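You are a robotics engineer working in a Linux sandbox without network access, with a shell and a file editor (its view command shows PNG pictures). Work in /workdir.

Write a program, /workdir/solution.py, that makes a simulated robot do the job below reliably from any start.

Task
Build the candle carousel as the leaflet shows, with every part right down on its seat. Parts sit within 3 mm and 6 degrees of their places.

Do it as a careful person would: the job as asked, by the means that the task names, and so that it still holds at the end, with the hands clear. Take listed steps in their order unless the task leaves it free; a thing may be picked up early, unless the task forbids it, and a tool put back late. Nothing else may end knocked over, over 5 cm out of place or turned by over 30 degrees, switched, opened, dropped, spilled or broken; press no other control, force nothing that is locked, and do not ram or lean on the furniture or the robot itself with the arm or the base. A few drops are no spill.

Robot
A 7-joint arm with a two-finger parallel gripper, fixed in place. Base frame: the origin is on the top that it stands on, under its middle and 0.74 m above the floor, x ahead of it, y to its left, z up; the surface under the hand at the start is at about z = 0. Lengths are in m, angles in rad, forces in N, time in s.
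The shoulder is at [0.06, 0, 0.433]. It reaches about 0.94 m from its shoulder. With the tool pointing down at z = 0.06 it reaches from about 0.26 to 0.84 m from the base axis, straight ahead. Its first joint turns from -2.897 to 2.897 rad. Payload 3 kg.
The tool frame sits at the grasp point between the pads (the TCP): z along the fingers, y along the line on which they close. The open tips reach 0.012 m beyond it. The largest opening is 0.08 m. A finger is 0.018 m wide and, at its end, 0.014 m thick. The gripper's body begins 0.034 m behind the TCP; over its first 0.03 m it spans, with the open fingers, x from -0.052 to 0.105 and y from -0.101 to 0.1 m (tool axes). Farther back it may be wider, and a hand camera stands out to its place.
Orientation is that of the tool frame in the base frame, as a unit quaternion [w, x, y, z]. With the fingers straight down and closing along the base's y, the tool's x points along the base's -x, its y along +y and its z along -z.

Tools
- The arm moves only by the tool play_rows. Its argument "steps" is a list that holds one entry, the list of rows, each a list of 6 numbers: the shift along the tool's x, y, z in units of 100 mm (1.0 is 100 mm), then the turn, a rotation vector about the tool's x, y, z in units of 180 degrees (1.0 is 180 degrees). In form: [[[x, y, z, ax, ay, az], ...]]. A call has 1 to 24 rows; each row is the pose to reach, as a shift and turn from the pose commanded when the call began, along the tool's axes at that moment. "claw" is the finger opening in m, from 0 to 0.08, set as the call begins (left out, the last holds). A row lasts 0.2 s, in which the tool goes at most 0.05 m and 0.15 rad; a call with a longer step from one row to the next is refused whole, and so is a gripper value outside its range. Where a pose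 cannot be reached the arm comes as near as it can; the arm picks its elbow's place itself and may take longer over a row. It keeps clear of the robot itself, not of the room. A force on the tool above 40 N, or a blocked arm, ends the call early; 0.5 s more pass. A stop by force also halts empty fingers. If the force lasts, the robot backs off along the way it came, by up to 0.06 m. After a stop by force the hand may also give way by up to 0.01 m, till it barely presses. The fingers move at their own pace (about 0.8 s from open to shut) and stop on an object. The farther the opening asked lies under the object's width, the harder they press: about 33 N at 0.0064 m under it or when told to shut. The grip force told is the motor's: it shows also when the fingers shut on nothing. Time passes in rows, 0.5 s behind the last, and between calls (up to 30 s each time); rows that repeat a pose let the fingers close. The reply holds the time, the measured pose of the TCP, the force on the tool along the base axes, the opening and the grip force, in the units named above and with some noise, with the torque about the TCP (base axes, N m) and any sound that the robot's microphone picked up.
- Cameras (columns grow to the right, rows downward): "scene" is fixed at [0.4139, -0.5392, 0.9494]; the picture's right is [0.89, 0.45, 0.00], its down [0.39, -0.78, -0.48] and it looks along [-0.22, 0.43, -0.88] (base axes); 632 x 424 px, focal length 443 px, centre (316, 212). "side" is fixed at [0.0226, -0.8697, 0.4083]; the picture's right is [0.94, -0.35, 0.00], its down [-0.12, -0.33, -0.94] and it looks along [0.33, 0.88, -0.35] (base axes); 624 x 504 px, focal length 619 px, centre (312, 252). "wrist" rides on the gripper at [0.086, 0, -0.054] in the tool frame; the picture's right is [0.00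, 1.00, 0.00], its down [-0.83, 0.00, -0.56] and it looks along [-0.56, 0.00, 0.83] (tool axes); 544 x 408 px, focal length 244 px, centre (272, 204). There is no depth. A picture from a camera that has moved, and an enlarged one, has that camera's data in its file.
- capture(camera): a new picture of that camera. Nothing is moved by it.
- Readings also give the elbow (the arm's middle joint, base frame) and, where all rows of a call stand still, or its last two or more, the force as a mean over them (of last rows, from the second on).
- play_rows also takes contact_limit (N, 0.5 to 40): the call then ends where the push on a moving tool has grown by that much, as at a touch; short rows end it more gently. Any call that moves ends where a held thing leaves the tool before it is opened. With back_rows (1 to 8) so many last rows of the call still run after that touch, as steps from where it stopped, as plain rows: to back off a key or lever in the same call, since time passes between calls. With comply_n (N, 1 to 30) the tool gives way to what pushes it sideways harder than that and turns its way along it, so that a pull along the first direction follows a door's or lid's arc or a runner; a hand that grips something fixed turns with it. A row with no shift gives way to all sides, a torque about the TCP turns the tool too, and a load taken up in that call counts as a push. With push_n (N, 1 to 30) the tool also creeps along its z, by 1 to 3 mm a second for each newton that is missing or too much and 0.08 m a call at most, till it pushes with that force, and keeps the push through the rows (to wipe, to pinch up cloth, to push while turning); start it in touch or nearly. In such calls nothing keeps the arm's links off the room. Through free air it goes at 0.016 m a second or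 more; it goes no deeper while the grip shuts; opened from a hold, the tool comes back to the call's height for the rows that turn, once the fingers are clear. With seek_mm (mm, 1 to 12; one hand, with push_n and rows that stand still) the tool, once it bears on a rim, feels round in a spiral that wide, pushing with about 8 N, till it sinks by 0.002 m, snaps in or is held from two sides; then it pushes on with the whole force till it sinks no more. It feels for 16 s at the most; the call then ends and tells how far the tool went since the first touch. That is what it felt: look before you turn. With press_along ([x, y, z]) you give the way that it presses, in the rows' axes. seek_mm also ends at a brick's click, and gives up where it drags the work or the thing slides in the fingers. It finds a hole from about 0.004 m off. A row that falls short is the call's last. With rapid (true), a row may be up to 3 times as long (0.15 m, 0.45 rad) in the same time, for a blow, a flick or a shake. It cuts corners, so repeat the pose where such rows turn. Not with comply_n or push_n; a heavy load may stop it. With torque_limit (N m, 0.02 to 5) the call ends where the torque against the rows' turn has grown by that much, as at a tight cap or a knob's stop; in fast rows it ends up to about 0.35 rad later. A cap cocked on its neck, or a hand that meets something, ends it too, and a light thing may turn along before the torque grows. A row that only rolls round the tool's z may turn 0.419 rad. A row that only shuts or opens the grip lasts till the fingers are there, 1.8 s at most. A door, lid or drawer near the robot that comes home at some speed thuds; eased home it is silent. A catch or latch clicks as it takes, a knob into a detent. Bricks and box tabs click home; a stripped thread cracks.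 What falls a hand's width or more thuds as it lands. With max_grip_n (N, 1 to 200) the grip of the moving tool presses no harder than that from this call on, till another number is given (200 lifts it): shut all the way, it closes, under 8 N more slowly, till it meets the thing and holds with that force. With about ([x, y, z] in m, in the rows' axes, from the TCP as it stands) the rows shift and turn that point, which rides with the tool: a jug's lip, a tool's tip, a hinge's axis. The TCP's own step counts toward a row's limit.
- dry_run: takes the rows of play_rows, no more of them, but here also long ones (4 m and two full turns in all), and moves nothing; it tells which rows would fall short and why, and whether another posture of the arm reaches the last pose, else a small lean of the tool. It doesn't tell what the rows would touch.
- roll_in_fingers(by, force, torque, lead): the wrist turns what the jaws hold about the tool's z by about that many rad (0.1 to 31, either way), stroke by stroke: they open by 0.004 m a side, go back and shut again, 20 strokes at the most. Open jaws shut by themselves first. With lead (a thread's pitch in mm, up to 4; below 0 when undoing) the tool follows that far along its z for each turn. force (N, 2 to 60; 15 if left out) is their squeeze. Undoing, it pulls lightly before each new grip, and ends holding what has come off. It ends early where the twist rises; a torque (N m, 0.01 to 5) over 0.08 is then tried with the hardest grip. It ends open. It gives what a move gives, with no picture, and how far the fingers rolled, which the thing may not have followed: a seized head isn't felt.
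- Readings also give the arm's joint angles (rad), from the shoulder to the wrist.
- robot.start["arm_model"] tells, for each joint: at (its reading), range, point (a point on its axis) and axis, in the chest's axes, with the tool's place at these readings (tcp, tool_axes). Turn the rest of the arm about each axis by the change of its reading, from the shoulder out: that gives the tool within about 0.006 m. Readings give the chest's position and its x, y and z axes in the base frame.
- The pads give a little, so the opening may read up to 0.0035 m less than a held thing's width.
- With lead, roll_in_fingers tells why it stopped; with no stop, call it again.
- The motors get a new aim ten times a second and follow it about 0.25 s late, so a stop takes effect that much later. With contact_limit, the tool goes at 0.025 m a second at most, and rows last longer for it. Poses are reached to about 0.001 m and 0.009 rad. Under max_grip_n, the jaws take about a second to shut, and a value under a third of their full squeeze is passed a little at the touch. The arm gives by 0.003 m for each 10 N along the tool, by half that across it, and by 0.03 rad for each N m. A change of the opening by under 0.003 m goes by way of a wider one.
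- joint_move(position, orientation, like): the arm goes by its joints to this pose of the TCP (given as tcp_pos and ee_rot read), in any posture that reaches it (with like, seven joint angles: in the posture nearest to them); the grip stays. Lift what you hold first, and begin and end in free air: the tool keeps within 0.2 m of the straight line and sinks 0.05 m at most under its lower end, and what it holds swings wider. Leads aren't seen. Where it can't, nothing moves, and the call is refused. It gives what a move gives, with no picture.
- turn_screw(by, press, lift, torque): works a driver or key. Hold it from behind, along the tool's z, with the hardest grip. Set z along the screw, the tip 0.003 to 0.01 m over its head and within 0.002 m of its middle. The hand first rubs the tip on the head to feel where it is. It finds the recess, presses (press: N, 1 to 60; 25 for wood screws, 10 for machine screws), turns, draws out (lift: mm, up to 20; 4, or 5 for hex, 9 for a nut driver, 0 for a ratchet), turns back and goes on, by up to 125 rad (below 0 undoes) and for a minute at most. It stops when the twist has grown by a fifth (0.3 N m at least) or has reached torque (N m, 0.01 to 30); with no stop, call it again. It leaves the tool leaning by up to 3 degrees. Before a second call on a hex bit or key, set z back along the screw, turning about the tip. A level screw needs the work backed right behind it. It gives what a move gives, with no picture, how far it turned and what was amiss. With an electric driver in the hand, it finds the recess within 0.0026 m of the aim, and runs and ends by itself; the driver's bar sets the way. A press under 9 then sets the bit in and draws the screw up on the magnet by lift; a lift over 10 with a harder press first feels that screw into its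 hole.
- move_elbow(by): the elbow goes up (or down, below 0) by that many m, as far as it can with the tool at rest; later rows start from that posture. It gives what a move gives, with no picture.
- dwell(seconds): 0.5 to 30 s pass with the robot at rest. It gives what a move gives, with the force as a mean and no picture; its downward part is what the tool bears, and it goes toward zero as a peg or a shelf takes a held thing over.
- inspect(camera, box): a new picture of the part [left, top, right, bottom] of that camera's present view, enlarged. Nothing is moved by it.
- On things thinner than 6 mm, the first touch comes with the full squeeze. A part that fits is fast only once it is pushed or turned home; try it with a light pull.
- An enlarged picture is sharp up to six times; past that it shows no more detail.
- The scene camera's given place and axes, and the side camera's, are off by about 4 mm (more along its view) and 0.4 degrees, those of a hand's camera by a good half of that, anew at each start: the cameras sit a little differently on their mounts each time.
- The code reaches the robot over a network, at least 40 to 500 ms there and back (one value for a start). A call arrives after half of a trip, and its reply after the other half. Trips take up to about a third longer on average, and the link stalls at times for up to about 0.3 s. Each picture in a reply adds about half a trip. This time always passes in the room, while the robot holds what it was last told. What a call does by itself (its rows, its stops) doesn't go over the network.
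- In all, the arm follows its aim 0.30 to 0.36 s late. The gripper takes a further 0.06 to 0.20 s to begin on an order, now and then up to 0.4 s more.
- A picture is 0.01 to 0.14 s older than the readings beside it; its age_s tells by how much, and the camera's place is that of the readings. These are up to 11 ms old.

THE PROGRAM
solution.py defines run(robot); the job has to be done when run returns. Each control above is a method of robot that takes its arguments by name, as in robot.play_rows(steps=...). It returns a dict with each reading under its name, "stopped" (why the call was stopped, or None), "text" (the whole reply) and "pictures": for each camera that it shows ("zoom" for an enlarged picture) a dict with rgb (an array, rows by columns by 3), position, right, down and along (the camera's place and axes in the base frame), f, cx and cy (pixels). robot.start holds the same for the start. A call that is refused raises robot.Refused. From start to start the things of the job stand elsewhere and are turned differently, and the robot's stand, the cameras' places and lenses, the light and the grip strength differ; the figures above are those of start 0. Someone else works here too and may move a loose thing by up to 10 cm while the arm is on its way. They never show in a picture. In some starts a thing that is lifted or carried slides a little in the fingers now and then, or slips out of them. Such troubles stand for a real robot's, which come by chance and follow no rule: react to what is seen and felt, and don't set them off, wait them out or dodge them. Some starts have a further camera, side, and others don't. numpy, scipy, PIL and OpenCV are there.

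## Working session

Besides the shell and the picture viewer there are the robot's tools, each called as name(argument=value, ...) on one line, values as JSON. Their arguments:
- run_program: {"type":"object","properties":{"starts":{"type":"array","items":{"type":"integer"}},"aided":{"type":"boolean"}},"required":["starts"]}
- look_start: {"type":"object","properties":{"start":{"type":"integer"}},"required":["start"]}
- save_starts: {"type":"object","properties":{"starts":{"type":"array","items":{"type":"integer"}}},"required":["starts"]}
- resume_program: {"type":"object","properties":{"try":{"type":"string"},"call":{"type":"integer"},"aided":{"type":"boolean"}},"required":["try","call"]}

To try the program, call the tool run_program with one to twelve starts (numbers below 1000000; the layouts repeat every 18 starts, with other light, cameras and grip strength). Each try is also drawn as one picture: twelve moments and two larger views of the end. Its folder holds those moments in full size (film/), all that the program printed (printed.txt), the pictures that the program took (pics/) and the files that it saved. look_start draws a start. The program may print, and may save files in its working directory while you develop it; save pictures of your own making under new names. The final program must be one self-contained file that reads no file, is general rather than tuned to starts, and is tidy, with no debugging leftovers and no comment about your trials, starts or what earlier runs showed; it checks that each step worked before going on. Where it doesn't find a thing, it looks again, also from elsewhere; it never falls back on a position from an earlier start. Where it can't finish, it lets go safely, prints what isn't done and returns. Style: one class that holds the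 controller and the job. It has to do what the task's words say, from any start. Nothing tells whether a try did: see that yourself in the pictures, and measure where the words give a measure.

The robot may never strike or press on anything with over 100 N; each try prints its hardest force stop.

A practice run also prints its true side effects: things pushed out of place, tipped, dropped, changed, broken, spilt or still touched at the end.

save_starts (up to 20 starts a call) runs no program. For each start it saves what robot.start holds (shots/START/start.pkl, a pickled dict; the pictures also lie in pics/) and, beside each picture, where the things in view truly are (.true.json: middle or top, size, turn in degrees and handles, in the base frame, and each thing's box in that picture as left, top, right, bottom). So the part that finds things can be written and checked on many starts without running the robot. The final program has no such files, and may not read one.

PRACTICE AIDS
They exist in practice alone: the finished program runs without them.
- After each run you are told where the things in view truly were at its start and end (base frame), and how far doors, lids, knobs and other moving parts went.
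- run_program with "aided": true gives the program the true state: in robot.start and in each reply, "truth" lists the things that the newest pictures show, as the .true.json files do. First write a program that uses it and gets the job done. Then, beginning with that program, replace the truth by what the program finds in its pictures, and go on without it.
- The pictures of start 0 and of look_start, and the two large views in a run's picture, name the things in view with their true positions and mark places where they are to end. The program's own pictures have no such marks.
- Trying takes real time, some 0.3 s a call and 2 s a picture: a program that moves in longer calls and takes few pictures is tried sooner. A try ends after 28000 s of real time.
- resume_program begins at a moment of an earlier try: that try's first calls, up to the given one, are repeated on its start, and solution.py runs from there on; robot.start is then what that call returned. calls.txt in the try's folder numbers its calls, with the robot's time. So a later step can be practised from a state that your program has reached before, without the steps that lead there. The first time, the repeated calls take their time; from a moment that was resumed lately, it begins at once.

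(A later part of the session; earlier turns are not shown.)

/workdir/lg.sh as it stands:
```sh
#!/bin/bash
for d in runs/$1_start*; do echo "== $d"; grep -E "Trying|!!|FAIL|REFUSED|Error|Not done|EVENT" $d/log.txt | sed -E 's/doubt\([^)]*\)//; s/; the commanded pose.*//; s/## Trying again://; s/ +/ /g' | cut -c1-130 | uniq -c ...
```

run_program(starts=[57,58,59,60,61,62,63,64,65,66,67,71], aided=true)

```text
start 57: the program ran to its end; ended at 720 s after 481 calls; force stops 0; side effects: none; picture: runs/022_start57/film.png
truly, at the start (base frame, m): carousel base middle [0.239, 0.09, 0.02], turned -88.0 degrees; turntable middle [0.207, -0.159, 0.088], turned -85.0 degrees; fir tree middle [0.424, 0.089, 0.031], turned -75.0 degrees; gnome middle [0.039, 0.353, 0.032], turned -93.0 degrees; turned pillar middle [0.402, 0.44, 0.077], turned -98.0 degrees; candle cup middle [0.391, 0.002, 0.015], turned 166.0 degrees; thin candle middle [0.35, 0.448, 0.048], turned -98.0 degrees; turned pillar middle [0.395, 0.391, 0.077], turned -98.0 degrees; candle cup middle [0.206, -0.289, 0.015], turned -49.0 degrees; thin candle middle [0.343, 0.398, 0.048], turned -98.0 degrees; turned pillar middle [0.388, 0.341, 0.077], turned -98.0 degrees; candle cup middle [0.134, -0.262, 0.015], turned -121.0 degrees; thin candle middle [0.336, 0.348, 0.048], turned -98.0 degrees; turned pillar middle [0.381, 0.292, 0.077], turned -98.0 degrees; candle cup middle [0.306, -0.111, 0.015], turned 119.0 degrees; thin candle middle [0.329, 0.299, 0.048], turned -98.0 degrees
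truly, at the end (base frame, m): carousel base middle [0.418, 0.13, 0.02], turned -101.0 degrees; turntable middle [0.418, 0.13, 0.113], turned -14.0 degrees; fir tree middle [0.45, 0.122, 0.073], turned -88.0 degrees; turned pillar middle [0.456, 0.073, 0.088], turned 154.0 degrees; candle cup middle [0.51, 0.112, 0.038], turned -174.0 degrees; thin candle middle [0.4, 0.039, 0.075], turned 94.0 degrees; turned pillar middle [0.361, 0.092, 0.088], turned -116.0 degrees; candle cup middle [0.327, 0.148, 0.038], turned -136.0 degrees; thin candle middle [0.327, 0.149, 0.075], turned -161.0 degrees; turned pillar middle [0.381, 0.186, 0.088], turned 48.0 degrees; candle cup middle [0.4, 0.039, 0.038], turned -132.0 degrees; thin candle middle [0.437, 0.221, 0.075], turned 123.0 degrees; turned pillar middle [0.475, 0.167, 0.088], turned -11.0 degrees; candle cup middle [0.437, 0.221, 0.038], turned 153.0 degrees; thin candle middle [0.51, 0.112, 0.075], turned -71.0 degrees; top cross middle [0.418, 0.13, 0.144], turned -146.0 degrees
The carousel is built.
real 716 s, in calls 580 s

start 58: the program ran to its end; ended at 854 s after 475 calls; force stops 0; side effects: none; picture: runs/022_start58/film.png
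truly, at the start (base frame, m): carousel base middle [0.259, 0.133, 0.02], turned -86.0 degrees; turntable middle [0.209, -0.09, 0.088], turned -90.0 degrees; fir tree middle [0.322, 0.542, 0.031], turned 164.0 degrees; gnome middle [0.133, 0.529, 0.032], turned 165.0 degrees; turned pillar middle [0.403, 0.468, 0.077], turned -82.0 degrees; candle cup middle [0.19, -0.213, 0.015], turned -93.0 degrees; thin candle middle [0.351, 0.461, 0.048], turned -82.0 degrees; turned pillar middle [0.41, 0.418, 0.077], turned -82.0 degrees; candle cup middle [0.315, -0.411, 0.015], turned -148.0 degrees; thin candle middle [0.358, 0.411, 0.048], turned -82.0 degrees; turned pillar middle [0.417, 0.369, 0.077], turned -82.0 degrees; candle cup middle [0.128, -0.269, 0.015], turned -114.0 degrees; thin candle middle [0.365, 0.362, 0.048], turned -82.0 degrees; turned pillar middle [0.423, 0.319, 0.077], turned -82.0 degrees; candle cup middle [0.359, -0.085, 0.015], turned 73.0 degrees; thin candle middle [0.372, 0.312, 0.048], turned -82.0 degrees
truly, at the end (base frame, m): carousel base middle [0.339, 0.113, 0.02], turned -127.0 degrees; turntable middle [0.339, 0.113, 0.113], turned -38.0 degrees; fir tree middle [0.365, 0.093, 0.073], turned 67.0 degrees; gnome middle [0.313, 0.133, 0.074], turned 142.0 degrees; turned pillar middle [0.349, 0.046, 0.088], turned 158.0 degrees; candle cup middle [0.395, 0.187, 0.038], turned 34.0 degrees; thin candle middle [0.283, 0.039, 0.075], turned 67.0 degrees; turned pillar middle [0.272, 0.104, 0.088], turned -142.0 degrees; candle cup middle [0.283, 0.039, 0.038], turned -66.0 degrees; thin candle middle [0.265, 0.168, 0.075], turned 68.0 degrees; turned pillar middle [0.33, 0.18, 0.088], turned 23.0 degrees; candle cup middle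 [0.265, 0.169, 0.038], turned 108.0 degrees; thin candle middle [0.395, 0.187, 0.075], turned -7.0 degrees; turned pillar middle [0.406, 0.123, 0.088], turned -7.0 degrees; candle cup middle [0.414, 0.057, 0.038], turned 51.0 degrees; thin candle middle [0.414, 0.058, 0.075], turned -96.0 degrees
The carousel is built.
real 784 s, in calls 647 s

start 59: the program ran to its end; ended at 986 s after 561 calls; force stops 0; side effects: none; picture: runs/022_start59/film.png
truly, at the start (base frame, m): carousel base middle [0.269, 0.055, 0.02], turned -89.0 degrees; turntable middle [0.152, -0.197, 0.088], turned -41.0 degrees; fir tree middle [0.038, 0.279, 0.031], turned -4.0 degrees; gnome middle [0.439, 0.32, 0.032], turned 154.0 degrees; turned pillar middle [0.36, 0.386, 0.077], turned -89.0 degrees; candle cup middle [0.366, -0.141, 0.015], turned 10.0 degrees; thin candle middle [0.308, 0.385, 0.048], turned -89.0 degrees; turned pillar middle [0.36, 0.336, 0.077], turned -89.0 degrees; candle cup middle [0.311, -0.491, 0.015], turned -108.0 degrees; thin candle middle [0.308, 0.335, 0.048], turned -89.0 degrees; turned pillar middle [0.361, 0.286, 0.077], turned -89.0 degrees; candle cup middle [0.194, -0.361, 0.015], turned 159.0 degrees; thin candle middle [0.309, 0.285, 0.048], turned -89.0 degrees; turned pillar middle [0.361, 0.236, 0.077], turned -89.0 degrees; candle cup middle [0.421, -0.005, 0.015], turned -3.0 degrees; thin candle middle [0.309, 0.235, 0.048], turned -89.0 degrees
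truly, at the end (base frame, m): carousel base middle [0.407, 0.057, 0.02], turned -111.0 degrees; turntable middle [0.407, 0.057, 0.113], turned 72.0 degrees; fir tree middle [0.396, 0.026, 0.073], turned 175.0 degrees; gnome middle [0.417, 0.088, 0.074], turned 166.0 degrees; turned pillar middle [0.468, 0.085, 0.088], turned -142.0 degrees; candle cup middle [0.439, 0.144, 0.038], turned 109.0 degrees; thin candle middle [0.373, -0.03, 0.075], turned 99.0 degrees; turned pillar middle [0.434, -0.005, 0.088], turned -35.0 degrees; candle cup middle [0.494, 0.024, 0.038], turned 107.0 degrees; thin candle middle [0.32, 0.09, 0.075], turned 70.0 degrees; turned pillar middle [0.345, 0.029, 0.088], turned -111.0 degrees; candle cup middle [0.374, -0.03, 0.038], turned -38.0 degrees; thin candle middle [0.439, 0.144, 0.075], turned 10.0 degrees; turned pillar middle [0.379, 0.119, 0.088], turned 9.0 degrees; candle cup middle [0.32, 0.09, 0.038], turned 49.0 degrees; thin candle middle [0.493, 0.024, 0.075], turned -81.0 degrees
The carousel is built.
real 895 s, in calls 755 s

start 60: the program ran to its end; ended at 710 s after 471 calls; force stops 0; side effects: none; picture: runs/022_start60/film.png
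truly, at the start (base frame, m): carousel base middle [0.272, 0.078, 0.02], turned -89.0 degrees; turntable middle [0.166, -0.143, 0.088], turned -82.0 degrees; fir tree middle [0.233, 0.503, 0.031], turned -82.0 degrees; gnome middle [0.562, 0.394, 0.032], turned 103.0 degrees; turned pillar middle [0.371, 0.428, 0.077], turned -91.0 degrees; candle cup middle [0.362, -0.078, 0.015], turned -155.0 degrees; thin candle middle [0.319, 0.429, 0.048], turned -91.0 degrees; turned pillar middle [0.37, 0.378, 0.077], turned -91.0 degrees; candle cup middle [0.103, -0.275, 0.015], turned 8.0 degrees; thin candle middle [0.318, 0.379, 0.048], turned -91.0 degrees; turned pillar middle [0.369, 0.328, 0.077], turned -91.0 degrees; candle cup middle [0.187, -0.306, 0.015], turned 11.0 degrees; thin candle middle [0.317, 0.329, 0.048], turned -91.0 degrees; turned pillar middle [0.368, 0.278, 0.077], turned -91.0 degrees; candle cup middle [0.435, 0.071, 0.015], turned -158.0 degrees; thin candle middle [0.316, 0.279, 0.048], turned -91.0 degrees
truly, at the end (base frame, m): carousel base middle [0.35, 0.078, 0.02], turned -45.0 degrees; turntable middle [0.35, 0.078, 0.113], turned -49.0 degrees; fir tree middle [0.372, 0.053, 0.073], turned 171.0 degrees; gnome middle [0.328, 0.103, 0.074], turned -22.0 degrees; turned pillar middle [0.35, 0.146, 0.088], turned -90.0 degrees; candle cup middle [0.284, 0.144, 0.038], turned 25.0 degrees; thin candle middle [0.416, 0.144, 0.075], turned -121.0 degrees; turned pillar middle [0.418, 0.078, 0.088], turned -15.0 degrees; candle cup middle [0.416, 0.144, 0.038], turned 128.0 degrees; thin candle middle [0.416, 0.013, 0.075], turned -90.0 degrees; turned pillar middle [0.351, 0.01, 0.088], turned -75.0 degrees; candle cup middle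 [0.416, 0.013, 0.038], turned 72.0 degrees; thin candle middle [0.285, 0.011, 0.075], turned 0.0 degrees; turned pillar middle [0.282, 0.078, 0.088], turned 90.0 degrees; candle cup middle [0.285, 0.012, 0.038], turned 37.0 degrees; thin candle middle [0.284, 0.144, 0.075], turned -179.0 degrees
The carousel is built.
real 716 s, in calls 576 s

start 61: the program ran to its end; ended at 787 s after 440 calls; force stops 0; side effects: none; picture: runs/022_start61/film.png
truly, at the start (base frame, m): carousel base middle [0.275, 0.07, 0.02], turned -90.0 degrees; turntable middle [0.174, -0.154, 0.088], turned -53.0 degrees; fir tree middle [0.227, 0.589, 0.031], turned 72.0 degrees; gnome middle [0.443, 0.188, 0.032], turned -63.0 degrees; turned pillar middle [0.42, 0.411, 0.077], turned -95.0 degrees; candle cup middle [0.096, -0.335, 0.015], turned -32.0 degrees; thin candle middle [0.368, 0.415, 0.048], turned -95.0 degrees; turned pillar middle [0.416, 0.361, 0.077], turned -95.0 degrees; candle cup middle [0.218, -0.342, 0.015], turned 6.0 degrees; thin candle middle [0.364, 0.365, 0.048], turned -95.0 degrees; turned pillar middle [0.411, 0.311, 0.077], turned -95.0 degrees; candle cup middle [0.13, -0.458, 0.015], turned -13.0 degrees; thin candle middle [0.36, 0.316, 0.048], turned -95.0 degrees; turned pillar middle [0.407, 0.261, 0.077], turned -95.0 degrees; candle cup middle [0.389, -0.086, 0.015], turned -103.0 degrees; thin candle middle [0.355, 0.266, 0.048], turned -95.0 degrees
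truly, at the end (base frame, m): carousel base middle [0.354, 0.07, 0.02], turned -47.0 degrees; turntable middle [0.354, 0.07, 0.113], turned 45.0 degrees; fir tree middle [0.377, 0.093, 0.073], turned -154.0 degrees; gnome middle [0.331, 0.046, 0.074], turned 177.0 degrees; turned pillar middle [0.422, 0.068, 0.088], turned -137.0 degrees; candle cup middle [0.286, 0.006, 0.038], turned -48.0 degrees; thin candle middle [0.418, 0.003, 0.075], turned 148.0 degrees; turned pillar middle [0.352, 0.002, 0.088], turned -62.0 degrees; candle cup middle [0.29, 0.137, 0.038], turned 154.0 degrees; thin candle middle [0.286, 0.006, 0.075], turned -17.0 degrees; turned pillar middle [0.286, 0.072, 0.088], turned -148.0 degrees; candle cup middle [0.418, 0.002, 0.038], turned 151.0 degrees; thin candle middle [0.29, 0.137, 0.075], turned 58.0 degrees; turned pillar middle [0.356, 0.138, 0.088], turned -17.0 degrees; candle cup middle [0.422, 0.134, 0.038], turned -14.0 degrees; thin candle middle [0.423, 0.133, 0.075], turned -2.0 degrees
The carousel is built.
real 761 s, in calls 631 s

start 62: the program ran to its end; ended at 824 s after 522 calls; force stops 0; side effects: none; picture: runs/022_start62/film.png
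truly, at the start (base frame, m): carousel base middle [0.236, 0.199, 0.02], turned -87.0 degrees; turntable middle [0.191, -0.046, 0.088], turned -100.0 degrees; fir tree middle [0.342, 0.611, 0.031], turned 62.0 degrees; gnome middle [0.154, 0.596, 0.032], turned 77.0 degrees; turned pillar middle [0.469, 0.501, 0.077], turned -91.0 degrees; candle cup middle [0.175, -0.23, 0.015], turned -155.0 degrees; thin candle middle [0.417, 0.502, 0.048], turned -91.0 degrees; turned pillar middle [0.468, 0.451, 0.077], turned -91.0 degrees; candle cup middle [0.075, -0.223, 0.015], turned 2.0 degrees; thin candle middle [0.416, 0.452, 0.048], turned -91.0 degrees; turned pillar middle [0.467, 0.401, 0.077], turned -91.0 degrees; candle cup middle [0.394, 0.043, 0.015], turned 127.0 degrees; thin candle middle [0.415, 0.402, 0.048], turned -91.0 degrees; turned pillar middle [0.466, 0.351, 0.077], turned -91.0 degrees; candle cup middle [0.396, 0.119, 0.015], turned 27.0 degrees; thin candle middle [0.414, 0.352, 0.048], turned -91.0 degrees
truly, at the end (base frame, m): carousel base middle [0.336, 0.137, 0.02], turned -122.0 degrees; turntable middle [0.336, 0.137, 0.113], turned -32.0 degrees; fir tree middle [0.364, 0.12, 0.073], turned -29.0 degrees; gnome middle [0.308, 0.154, 0.074], turned 46.0 degrees; turned pillar middle [0.351, 0.071, 0.088], turned 103.0 degrees; candle cup middle [0.386, 0.215, 0.038], turned -37.0 degrees; thin candle middle [0.286, 0.058, 0.075], turned 58.0 degrees; turned pillar middle [0.27, 0.122, 0.088], turned -122.0 degrees; candle cup middle [0.258, 0.186, 0.038], turned -134.0 degrees; thin candle middle [0.257, 0.186, 0.075], turned 103.0 degrees; turned pillar middle [0.321, 0.203, 0.088], turned 27.0 degrees; candle cup middle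 [0.286, 0.058, 0.038], turned 5.0 degrees; thin candle middle [0.386, 0.215, 0.075], turned -2.0 degrees; turned pillar middle [0.402, 0.152, 0.088], turned -2.0 degrees; candle cup middle [0.415, 0.087, 0.038], turned 9.0 degrees; thin candle middle [0.415, 0.087, 0.075], turned -93.0 degrees
The carousel is built.
real 788 s, in calls 646 s

start 63: the program ran to its end; ended at 695 s after 485 calls; force stops 0; side effects: none; picture: runs/022_start63/film.png
truly, at the start (base frame, m): carousel base middle [0.291, -0.002, 0.02], turned -90.0 degrees; turntable middle [0.162, -0.241, 0.088], turned -96.0 degrees; fir tree middle [0.593, 0.289, 0.031], turned -130.0 degrees; gnome middle [0.576, 0.229, 0.032], turned -114.0 degrees; turned pillar middle [0.497, 0.242, 0.077], turned -90.0 degrees; candle cup middle [-0.004, -0.349, 0.015], turned -72.0 degrees; thin candle middle [0.445, 0.242, 0.048], turned -90.0 degrees; turned pillar middle [0.497, 0.192, 0.077], turned -90.0 degrees; candle cup middle [0.184, -0.504, 0.015], turned -62.0 degrees; thin candle middle [0.445, 0.192, 0.048], turned -90.0 degrees; turned pillar middle [0.497, 0.142, 0.077], turned -90.0 degrees; candle cup middle [0.118, -0.437, 0.015], turned 34.0 degrees; thin candle middle [0.445, 0.142, 0.048], turned -90.0 degrees; turned pillar middle [0.497, 0.092, 0.077], turned -90.0 degrees; candle cup middle [0.347, -0.2, 0.015], turned -86.0 degrees; thin candle middle [0.445, 0.092, 0.048], turned -90.0 degrees
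truly, at the end (base frame, m): carousel base middle [0.353, -0.063, 0.02], turned -58.0 degrees; turntable middle [0.353, -0.063, 0.113], turned 33.0 degrees; fir tree middle [0.38, -0.045, 0.073], turned 126.0 degrees; gnome middle [0.326, -0.081, 0.074], turned 84.0 degrees; turned pillar middle [0.42, -0.078, 0.088], turned -117.0 degrees; candle cup middle [0.303, 0.015, 0.038], turned 126.0 degrees; thin candle middle [0.403, -0.142, 0.075], turned -178.0 degrees; turned pillar middle [0.339, -0.129, 0.088], turned -73.0 degrees; candle cup middle [0.275, -0.113, 0.038], turned 30.0 degrees; thin candle middle [0.275, -0.113, 0.075], turned 168.0 degrees; turned pillar middle [0.287, -0.048, 0.088], turned -103.0 degrees; candle cup middle [0.432, -0.014, 0.038], turned -82.0 degrees; thin candle middle [0.303, 0.015, 0.075], turned 32.0 degrees; turned pillar middle [0.368, 0.003, 0.088], turned 3.0 degrees; candle cup middle [0.403, -0.142, 0.038], turned 172.0 degrees; thin candle middle [0.432, -0.014, 0.075], turned -28.0 degrees
The carousel is built.
real 703 s, in calls 569 s

start 64: the program ran to its end; ended at 856 s after 473 calls; force stops 1, the hardest at 40 N; side effects: none; picture: runs/022_start64/film.png
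truly, at the start (base frame, m): carousel base middle [0.317, 0.181, 0.02], turned -94.0 degrees; turntable middle [0.257, -0.021, 0.088], turned -88.0 degrees; fir tree middle [0.149, 0.635, 0.031], turned -178.0 degrees; gnome middle [0.535, 0.456, 0.032], turned -2.0 degrees; turned pillar middle [0.432, 0.498, 0.077], turned -97.0 degrees; candle cup middle [0.179, -0.304, 0.015], turned 86.0 degrees; thin candle middle [0.38, 0.505, 0.048], turned -97.0 degrees; turned pillar middle [0.425, 0.449, 0.077], turned -97.0 degrees; candle cup middle [0.201, -0.173, 0.015], turned 27.0 degrees; thin candle middle [0.374, 0.455, 0.048], turned -97.0 degrees; turned pillar middle [0.419, 0.399, 0.077], turned -97.0 degrees; candle cup middle [0.197, -0.235, 0.015], turned 138.0 degrees; thin candle middle [0.367, 0.406, 0.048], turned -97.0 degrees; turned pillar middle [0.412, 0.35, 0.077], turned -97.0 degrees; candle cup middle [0.497, 0.265, 0.015], turned 52.0 degrees; thin candle middle [0.361, 0.356, 0.048], turned -97.0 degrees
truly, at the end (base frame, m): carousel base middle [0.356, 0.182, 0.02], turned -103.0 degrees; turntable middle [0.357, 0.182, 0.113], turned -106.0 degrees; fir tree middle [0.348, 0.15, 0.073], turned 3.0 degrees; gnome middle [0.365, 0.214, 0.074], turned -18.0 degrees; turned pillar middle [0.415, 0.217, 0.088], turned -134.0 degrees; candle cup middle [0.447, 0.16, 0.038], turned 173.0 degrees; thin candle middle [0.447, 0.161, 0.075], turned 152.0 degrees; turned pillar middle [0.392, 0.124, 0.088], turned -28.0 degrees; candle cup middle [0.266, 0.203, 0.038], turned -122.0 degrees; thin candle middle [0.335, 0.091, 0.075], turned -131.0 degrees; turned pillar middle [0.299, 0.146, 0.088], turned -148.0 degrees; candle cup middle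 [0.335, 0.091, 0.038], turned 125.0 degrees; thin candle middle [0.266, 0.203, 0.075], turned -149.0 degrees; turned pillar middle [0.321, 0.24, 0.088], turned 16.0 degrees; candle cup middle [0.378, 0.272, 0.038], turned 156.0 degrees; thin candle middle [0.378, 0.273, 0.075], turned 122.0 degrees
The carousel is built.
real 790 s, in calls 641 s

start 65: the program ran to its end; ended at 839 s after 543 calls; force stops 0; side effects: none; picture: runs/022_start65/film.png
truly, at the start (base frame, m): carousel base middle [0.275, 0.07, 0.02], turned -90.0 degrees; turntable middle [0.224, -0.177, 0.088], turned -87.0 degrees; fir tree middle [0.252, 0.508, 0.031], turned 109.0 degrees; gnome middle [0.15, 0.56, 0.032], turned -62.0 degrees; turned pillar middle [0.423, 0.385, 0.077], turned -93.0 degrees; candle cup middle [0.357, -0.115, 0.015], turned 71.0 degrees; thin candle middle [0.371, 0.387, 0.048], turned -93.0 degrees; turned pillar middle [0.42, 0.335, 0.077], turned -93.0 degrees; candle cup middle [0.098, -0.253, 0.015], turned -76.0 degrees; thin candle middle [0.368, 0.337, 0.048], turned -93.0 degrees; turned pillar middle [0.418, 0.285, 0.077], turned -93.0 degrees; candle cup middle [0.158, -0.377, 0.015], turned 40.0 degrees; thin candle middle [0.366, 0.288, 0.048], turned -93.0 degrees; turned pillar middle [0.416, 0.235, 0.077], turned -93.0 degrees; candle cup middle [0.423, 0.002, 0.015], turned -89.0 degrees; thin candle middle [0.364, 0.238, 0.048], turned -93.0 degrees
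truly, at the end (base frame, m): carousel base middle [0.334, -0.01, 0.02], turned -48.0 degrees; turntable middle [0.334, -0.01, 0.113], turned 43.0 degrees; fir tree middle [0.358, 0.012, 0.073], turned 2.0 degrees; gnome middle [0.31, -0.032, 0.074], turned 11.0 degrees; turned pillar middle [0.402, -0.014, 0.088], turned 162.0 degrees; candle cup middle [0.396, -0.079, 0.038], turned -138.0 degrees; thin candle middle [0.396, -0.078, 0.075], turned 147.0 degrees; turned pillar middle [0.331, -0.078, 0.088], turned -63.0 degrees; candle cup middle [0.272, 0.059, 0.038], turned 129.0 degrees; thin candle middle [0.265, -0.072, 0.075], turned 177.0 degrees; turned pillar middle [0.266, -0.006, 0.088], turned -94.0 degrees; candle cup middle [0.265, -0.072, 0.038], turned 98.0 degrees; thin candle middle [0.272, 0.06, 0.075], turned 177.0 degrees; turned pillar middle [0.338, 0.058, 0.088], turned -33.0 degrees; candle cup middle [0.403, 0.053, 0.038], turned -52.0 degrees; thin candle middle [0.403, 0.053, 0.075], turned -18.0 degrees
The carousel is built.
real 858 s, in calls 699 s

start 66: the program ran to its end; ended at 800 s after 494 calls; force stops 0; side effects: none; picture: runs/022_start66/film.png
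truly, at the start (base frame, m): carousel base middle [0.254, 0.084, 0.02], turned -86.0 degrees; turntable middle [0.193, -0.15, 0.088], turned -67.0 degrees; fir tree middle [0.459, 0.465, 0.031], turned -89.0 degrees; gnome middle [0.211, 0.55, 0.032], turned 158.0 degrees; turned pillar middle [0.381, 0.44, 0.077], turned -83.0 degrees; candle cup middle [0.193, -0.284, 0.015], turned -163.0 degrees; thin candle middle [0.33, 0.434, 0.048], turned -83.0 degrees; turned pillar middle [0.387, 0.39, 0.077], turned -83.0 degrees; candle cup middle [0.098, -0.324, 0.015], turned 63.0 degrees; thin candle middle [0.336, 0.384, 0.048], turned -83.0 degrees; turned pillar middle [0.393, 0.34, 0.077], turned -83.0 degrees; candle cup middle [0.177, -0.38, 0.015], turned 30.0 degrees; thin candle middle [0.341, 0.334, 0.048], turned -83.0 degrees; turned pillar middle [0.399, 0.291, 0.077], turned -83.0 degrees; candle cup middle [0.413, 0.053, 0.015], turned -39.0 degrees; thin candle middle [0.347, 0.285, 0.048], turned -83.0 degrees
truly, at the end (base frame, m): carousel base middle [0.375, 0.126, 0.02], turned -98.0 degrees; turntable middle [0.375, 0.126, 0.113], turned -9.0 degrees; fir tree middle [0.408, 0.121, 0.073], turned 143.0 degrees; gnome middle [0.343, 0.131, 0.074], turned 119.0 degrees; turned pillar middle [0.415, 0.072, 0.088], turned 171.0 degrees; candle cup middle [0.388, 0.218, 0.038], turned 23.0 degrees; thin candle middle [0.362, 0.034, 0.075], turned 111.0 degrees; turned pillar middle [0.32, 0.085, 0.088], turned -98.0 degrees; candle cup middle [0.283, 0.139, 0.038], turned -51.0 degrees; thin candle middle [0.283, 0.139, 0.075], turned 98.0 degrees; turned pillar middle [0.335, 0.181, 0.088], turned 51.0 degrees; candle cup middle [0.362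, 0.034, 0.038], turned -9.0 degrees; thin candle middle [0.388, 0.218, 0.075], turned 8.0 degrees; turned pillar middle [0.43, 0.167, 0.088], turned -9.0 degrees; candle cup middle [0.467, 0.113, 0.038], turned 118.0 degrees; thin candle middle [0.467, 0.113, 0.075], turned -158.0 degrees
The carousel is built.
real 800 s, in calls 657 s

start 67: the program ran to its end; ended at 704 s after 452 calls; force stops 0; side effects: none; picture: runs/022_start67/film.png
truly, at the start (base frame, m): carousel base middle [0.242, 0.281, 0.02], turned -87.0 degrees; turntable middle [0.205, 0.045, 0.088], turned -84.0 degrees; fir tree middle [0.526, 0.361, 0.031], turned -152.0 degrees; gnome middle [0.227, 0.705, 0.032], turned 5.0 degrees; turned pillar middle [0.356, 0.62, 0.077], turned -79.0 degrees; candle cup middle [0.418, 0.136, 0.015], turned -93.0 degrees; thin candle middle [0.305, 0.61, 0.048], turned -79.0 degrees; turned pillar middle [0.365, 0.571, 0.077], turned -79.0 degrees; candle cup middle [0.309, -0.206, 0.015], turned 76.0 degrees; thin candle middle [0.314, 0.561, 0.048], turned -79.0 degrees; turned pillar middle [0.375, 0.522, 0.077], turned -79.0 degrees; candle cup middle [0.245, -0.261, 0.015], turned -116.0 degrees; thin candle middle [0.324, 0.512, 0.048], turned -79.0 degrees; turned pillar middle [0.384, 0.473, 0.077], turned -79.0 degrees; candle cup middle [0.417, 0.274, 0.015], turned -159.0 degrees; thin candle middle [0.333, 0.463, 0.048], turned -79.0 degrees
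truly, at the end (base frame, m): carousel base middle [0.243, 0.298, 0.02], turned -90.0 degrees; turntable middle [0.243, 0.298, 0.113], turned -89.0 degrees; fir tree middle [0.244, 0.266, 0.073], turned 103.0 degrees; gnome middle [0.243, 0.331, 0.074], turned -85.0 degrees; turned pillar middle [0.291, 0.346, 0.088], turned -134.0 degrees; candle cup middle [0.151, 0.298, 0.038], turned 177.0 degrees; thin candle middle [0.336, 0.298, 0.075], turned 150.0 degrees; turned pillar middle [0.292, 0.25, 0.088], turned -15.0 degrees; candle cup middle [0.243, 0.205, 0.038], turned -164.0 degrees; thin candle middle [0.243, 0.205, 0.075], turned -118.0 degrees; turned pillar middle [0.195, 0.25, 0.088], turned -90.0 degrees; candle cup middle [0.336, 0.299, 0.038], turned -115.0 degrees; thin candle middle [0.151, 0.298, 0.075], turned 106.0 degrees; turned pillar middle [0.195, 0.346, 0.088], turned 45.0 degrees; candle cup middle [0.243, 0.391, 0.038], turned -159.0 degrees; thin candle middle [0.243, 0.391, 0.075], turned 0.0 degrees
The carousel is built.
real 689 s, in calls 569 s

start 71: the program ran to its end; ended at 759 s after 514 calls; force stops 0; side effects: none; picture: runs/022_start71/film.png
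truly, at the start (base frame, m): carousel base middle [0.259, 0.393, 0.02], turned -94.0 degrees; turntable middle [0.186, 0.164, 0.088], turned -89.0 degrees; fir tree middle [0.235, 0.782, 0.031], turned -51.0 degrees; gnome middle [0.436, 0.669, 0.032], turned 77.0 degrees; turned pillar middle [0.37, 0.734, 0.077], turned -95.0 degrees; candle cup middle [0.245, -0.149, 0.015], turned -131.0 degrees; thin candle middle [0.318, 0.738, 0.048], turned -95.0 degrees; turned pillar middle [0.366, 0.684, 0.077], turned -95.0 degrees; candle cup middle [0.34, -0.112, 0.015], turned 15.0 degrees; thin candle middle [0.314, 0.688, 0.048], turned -95.0 degrees; turned pillar middle [0.362, 0.634, 0.077], turned -95.0 degrees; candle cup middle [0.218, 0.059, 0.015], turned -16.0 degrees; thin candle middle [0.31, 0.638, 0.048], turned -95.0 degrees; turned pillar middle [0.358, 0.584, 0.077], turned -95.0 degrees; candle cup middle [0.466, 0.414, 0.015], turned 64.0 degrees; thin candle middle [0.306, 0.588, 0.048], turned -95.0 degrees
truly, at the end (base frame, m): carousel base middle [0.259, 0.393, 0.02], turned -87.0 degrees; turntable middle [0.259, 0.394, 0.113], turned -87.0 degrees; fir tree middle [0.26, 0.361, 0.073], turned 42.0 degrees; gnome middle [0.257, 0.426, 0.074], turned -131.0 degrees; turned pillar middle [0.304, 0.444, 0.088], turned 33.0 degrees; candle cup middle [0.352, 0.398, 0.038], turned -124.0 degrees; thin candle middle [0.352, 0.399, 0.075], turned 97.0 degrees; turned pillar middle [0.309, 0.348, 0.088], turned -12.0 degrees; candle cup middle [0.264, 0.301, 0.038], turned -27.0 degrees; thin candle middle [0.264, 0.301, 0.075], turned -132.0 degrees; turned pillar middle [0.214, 0.343, 0.088], turned -102.0 degrees; candle cup middle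 [0.166, 0.389, 0.038], turned 152.0 degrees; thin candle middle [0.167, 0.389, 0.075], turned 110.0 degrees; turned pillar middle [0.208, 0.439, 0.088], turned 48.0 degrees; candle cup middle [0.254, 0.486, 0.038], turned 100.0 degrees; thin candle middle [0.254, 0.486, 0.075], turned 63.0 degrees
The carousel is built.
real 757 s, in calls 628 s
```

```bash
cd /workdir && ./lg.sh 022 | head -120; grep -n "passed its limit" runs/022_start64/log.txt | head; ls runs/022_start64 | head -20
```

```text
== runs/022_start57
== runs/022_start58
 210 see top cross FAIL 0.11/379 d(-0.3 -3.6 -0.0) z1.1 
 the top cross is not seen at its place.
 228 EVENT recognise top cross True 0.95/705 z6 tilt 0 
== runs/022_start59
 the candle cup has slipped out of the fingers.
 !! 321 play_rows stopped in row 1: the held thing left the tool
 339 EVENT recognise candle cup True 0.92/758 z16 tilt 114 err(-1.1 0.3 0.9) tilt 113
 the candle cup has slipped out of the fingers.
 !! 372 play_rows stopped in row 1: the held thing left the tool
 390 EVENT recognise candle cup True 0.98/653 z16 tilt 1 err(-1.0 0.2 1.2)
== runs/022_start60
 REFUSED 144 joint_move it found no way there; nothing moved [ 1.85 0.29 -0.8 2.66 2.25 -0.42 -3.47] [0.339 0.157 0.233]
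== runs/022_start61
 REFUSED 77 joint_move it found no way there; nothing moved [-1.71 0.87 0.78 2.82 -2.5 0.06 0.45] [0.304 0.038 0.142]
== runs/022_start62
 REFUSED 218 joint_move it found no way there; nothing moved [-1.26 0.84 0.62 2.77 -2.37 -0.26 -3.02] [0.269 0.12 0.169]
== runs/022_start63
 REFUSED 100 joint_move it found no way there; nothing moved [-0.41 0.07 -0.2 2.6 -2.34 -0.25 -2.23] [ 0.399 -0.119 0.233]
 REFUSED 102 joint_move it found no way there; nothing moved [-0.81 0.46 -0.01 2.57 -2.37 -0.42 -2.93] [ 0.305 -0.096 0.141]
 REFUSED 405 joint_move it found no way there; nothing moved [-1.6 0.38 0.38 2.64 -2.34 -0.45 -2.77] [ 0.282 -0.169 0.187]
== runs/022_start64
 !! 37 play_rows stopped in row 7: the force on the tool passed its limit at 40 N (the readings are from after the stop)
 the base was not reached.
 57 EVENT recognise base True 0.92/2101 z21 tilt 0 err(0.3 0.7 0.9) dyaw 0.2
== runs/022_start65
 56 see candle cup FAIL 0.00/267 d(-0.1 0.3 0.0) z1.0 err(-48.8 -81.1 0.9)
 the candle cup is not seen at its place.
 75 EVENT recognise candle cup True 1.00/627 z16 tilt 0 err(0.9 -0.4 1.0)
 REFUSED 325 joint_move it found no way there; nothing moved [ 0.32 0.24 0.01 2.94 -2.08 0.34 -3.05] [0.254 0.079 0.109]
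 REFUSED 326 joint_move it found no way there; nothing moved [ 0.32 0.24 0.01 2.94 -2.08 0.34 -3.05] [0.254 0.079 0.109]
 REFUSED 327 joint_move it found no way there; nothing moved [ 0.32 0.24 0.01 2.94 -2.08 0.34 -3.05] [0.254 0.079 0.109]
 REFUSED 348 joint_move it found no way there; nothing moved [-1.81 0.61 0.6 2.82 -2.51 0.08 0.49] [ 0.246 -0.09 0.109]
 the candle is otherwise than the move was planned for.
 REFUSED 458 joint_move it found no way there; nothing moved [-1.62 -0.21 0.73 2.83 -2.22 -0.39 -2.62] [ 0.305 -0.143 0.253]
 REFUSED 458 joint_move it found no way there; nothing moved [-1.18 -0.1 0.62 2.79 -1.64 -0.15 -2.01] [ 0.429 -0.103 0.259]
 REFUSED 460 joint_move it found no way there; nothing moved [-1.62 -0.21 0.73 2.83 -2.22 -0.39 -2.62] [ 0.305 -0.143 0.253]
== runs/022_start66
== runs/022_start67
== runs/022_start71
 the candle cup has slipped out of the fingers.
 !! 304 play_rows stopped in row 1: the held thing left the tool
 327 EVENT recognise candle cup True 1.00/626 z16 tilt 1 err(0.5 0.4 1.3)
 !! 335 play_rows stopped in row 9: the held thing left the tool
 the candle cup has slipped out of the fingers.
 360 EVENT recognise candle cup True 1.00/623 z16 tilt 1 err(0.6 1.0 1.3)
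 the candle is otherwise than the move was planned for.
17:   !! 37 play_rows stopped in row 7: the force on the tool passed its limit at 40 N (the readings are from after the stop); the commanded pose is now the measured one []
all.txt
calls.txt
film
film.png
log.txt
pics
printed.txt
solution.py
state0031.pkl
state0089.pkl
state0109.pkl
state0133.pkl
state0154.pkl
state0177.pkl
state0199.pkl
state0219.pkl
state0244.pkl
state0267.pkl
state0292.pkl
state0314.pkl
```

```bash
cd /workdir && cat lg.sh al.sh mk.sh; wc -l src/*.py; cat devhook.py | head -80
```

```text
#!/bin/bash
for d in runs/$1_start*; do echo "== $d"; grep -E "Trying|!!|FAIL|REFUSED|Error|Not done|EVENT" $d/log.txt | sed -E 's/doubt\([^)]*\)//; s/; the commanded pose.*//; s/## Trying again://; s/ +/ /g' | cut -c1-130 | uniq -c | sed -E 's/^ *1 //' | head -${2:-14}; done
#!/bin/bash
awk -v a=$2 -v b=$3 '$1>=a && $1<=b' runs/$1/all.txt | sed -E "s/ M \[[^]]*\]//; s/; the commanded pose.*//; s/'//g; s/, /,/g; s/the force on the tool changed by as much as was asked/CONTACT/" | cut -c1-260
#!/bin/bash
cd /workdir; cat src/[a-y]_*.py > final.py; cat final.py devhook.py $1 > solution.py; python -c "import final"
  175 src/a_kin.py
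   36 src/b_solid.py
   92 src/c_body.py
  156 src/d_cam.py
  132 src/e_kinds.py
  122 src/f_find.py
  233 src/g_plan.py
  112 src/h_grips.py
  156 src/i_fit.py
  732 src/j_robot.py
 1946 total


import pickle, time, traceback, builtins
np.set_printoptions(precision=3, suppress=True, linewidth=220)
_log = open("log.txt", "w"); _all = open("all.txt", "w"); RESUME = None
def log(*a): builtins.print(*a, file=_log, flush=True)
def print(*a):
    log("##", *a)
    if a[0].startswith(("Giving", "Not done", "The car")): builtins.print(a[0][:90])
def mm(v): return "(" + " ".join("%.1f" % (x * 1000) for x in v) + ")"
KINDS = {k.name: k for k in (BASE, RACK, TURNTABLE, FAN, CROSS, GNOME, TREE, CUP, LEAFLET, PILLAR, CANDLE)}

def save_state(s, path):
    flat = [x for st in s.steps for x in st]
    def seat(x): return None if x is None else next((i for i, y in enumerate(flat) if y is x), None) if x.host is not RACK else (x.local, x.depths)
    th = [{**vars(t), "kind": t.kind.name, "host": next((i for i, o in enumerate(s.things) if o is t.host), None), "seat": seat(t.seat)} for t in s.things]
    pickle.dump(dict(things=th, q=s.q, **{k: getattr(s, k) for k in ("camera", "mount", "camera_fix", "tint", "level", "extent", "site")}), open(path, "wb"))
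def load_state(s, path):
    d = pickle.load(open(path, "rb")); flat = [x for st in s.steps for x in st]; d.pop("q")
    s.things = [Record(**{**vars(make_thing(KINDS[t["kind"]], t["pose"])), **t, "kind": KINDS[t["kind"]]}) for t in d.pop("things")]; vars(s).update(d)
    for t in s.things:
        if t.host is not None: t.host = s.things[t.host]; t.seat = flat[t.seat] if isinstance(t.seat, int) else Record(kind=t.kind, host=RACK, turns=symmetries(t.kind), local=t.seat[0], depths=t.seat[1])
def resumed(b):
    b.assemble(); b.withdraw()

class Spy:
    def __init__(s, r): s.r = r; s.start = r.start if "wrist" in r.start.get("pictures", {}) else {**r.dwell(seconds=0.5), "pictures": r.capture(camera="wrist")["pictures"]}; s.Refused = r.Refused; s.n = 0; s.truth = []; s.t = 0
    def __getattr__(s, name):
        def call(**kw):
            s.n += 1; t0 = time.time()
            try: o = getattr(s.r, name)(**kw)
            except s.r.Refused as e: log("   REFUSED", s.n, name, e, np.round(kw.get("like", []), 2), np.round(kw.get("position", []), 3)); s.n -= 1; raise
            s.t += time.time() - t0
            if name not in ("capture", "inspect"):
                k = dict(kw)
                if "steps" in k: st = k.pop("steps")[0]; k["rows"] = len(st); k["last"] = np.round(st[-1], 3).tolist()
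                if name == "joint_move": k = np.round(k["like"], 2).tolist()
                builtins.print(s.n, name, k, "->", "t", o["time_s"], o["tcp_pos"], "F", o["contact_force"], "M", o["moment"], "gap", o["finger_gap"], o["gripper_force"], "q", o["joint angles"], "|", o["stopped"], [l for l in o["text"].split("\n") if "sound" in l or "heard" in l], file=_all, flush=True)
            if o.get("pictures"): s.truth = o.get("truth", [])
            extra = [l for l in o["text"].split("\n") if "short" in l]
            if extra or (o["stopped"] and "as much as was asked" not in o["stopped"]): log("   !!", s.n, name, o["stopped"], extra)
            return o
        return call

_fit = fit; FITS = []
def fit(*a, **k):
    r = _fit(*a, **k); FITS.append(r); return r
def chosen(t): return next((r for r in FITS if r.pose is t.pose), None) or max(FITS, key=lambda r: r.found, default=None)

class Dev(CarouselBuilder):
    def slide(s, *a, **k):
        ok = super().slide(*a, **k)
        if k.get("step") == 0.002: log("##    short %.1f" % ((s.tool - s.stroke.end)[2, 3] * 1e3), k["contact_limit"], s.reading["contact_force"])
        return ok
    def choose_site(s):
        r = super().choose_site(); log("## site", r[:3, 3], yaw_of(r)); return r
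    def err(s, t):
        T = [x for x in s.robot.truth if t.kind.name in x["name"] and (t.kind is CUP) == ("cup" in x["name"])]
        if not T: return ""
        m = middle_of(t.kind, t.pose); x = min(T, key=lambda x: norm(m - x["centre"]))
        return "err" + mm(m - x["centre"]) + (" tilt %s" % x["tilt"] if x["tilt"] else "") + (" dyaw %.1f" % np.degrees(wrap(yaw_of(t.pose) - np.radians(x["yaw"]), t.kind.period)) if t.kind.period else "")
    def persist(s, action, *a):
        if not s.held and s.things: save_state(s, "state%04d.pkl" % s.robot.n)
        return super().persist(action, *a)
    def picture(s, points=None):
        v = super().picture(points); v.n = s.robot.n
        d = {k: x for k, x in vars(v).items() if k not in ("colours", "past_hand", "hand")}; d["rgb"] = v.rgb.astype(np.uint8)
        d.update(things=[(t.kind.name, t.pose) for t in s.things], held=[t is s.held for t in s.things], tint=s.tint, truth=s.robot.truth, q=s.q, extent=s.extent)
        pickle.dump(d, open("v%04d.pkl" % s.robot.n, "wb"))
        return v
    def refine(s, t, views, *a, **k):
        b = t.pose; FITS.clear(); ok = super().refine(t, views, *a, **k); r = chosen(t)
        log("   %d see %s %s %.2f/%d d%s z%.1f %s" % (s.robot.n, t.kind.name, "" if ok else "FAIL" if ok is False else "HID", r.found, r.visible, mm((r.pose - b)[:3, 3]), r.pose[2, 3] * 1e3, s.err(t)))
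        return ok
    def check_hold(s, views):
        b = s.tool @ s.hold; t = s.held; FITS.clear()
        try: return super().check_hold(views)
        finally:
            r = chosen(t)
            log("   %d hold %.2f/%d d%s rot%s %s" % (s.robot.n, r.found, r.visible, mm((r.pose - b)[:3, 3]), mm(turn_vector(r.pose[:3, :3] @ b[:3, :3].T)), s.err(t)))
```

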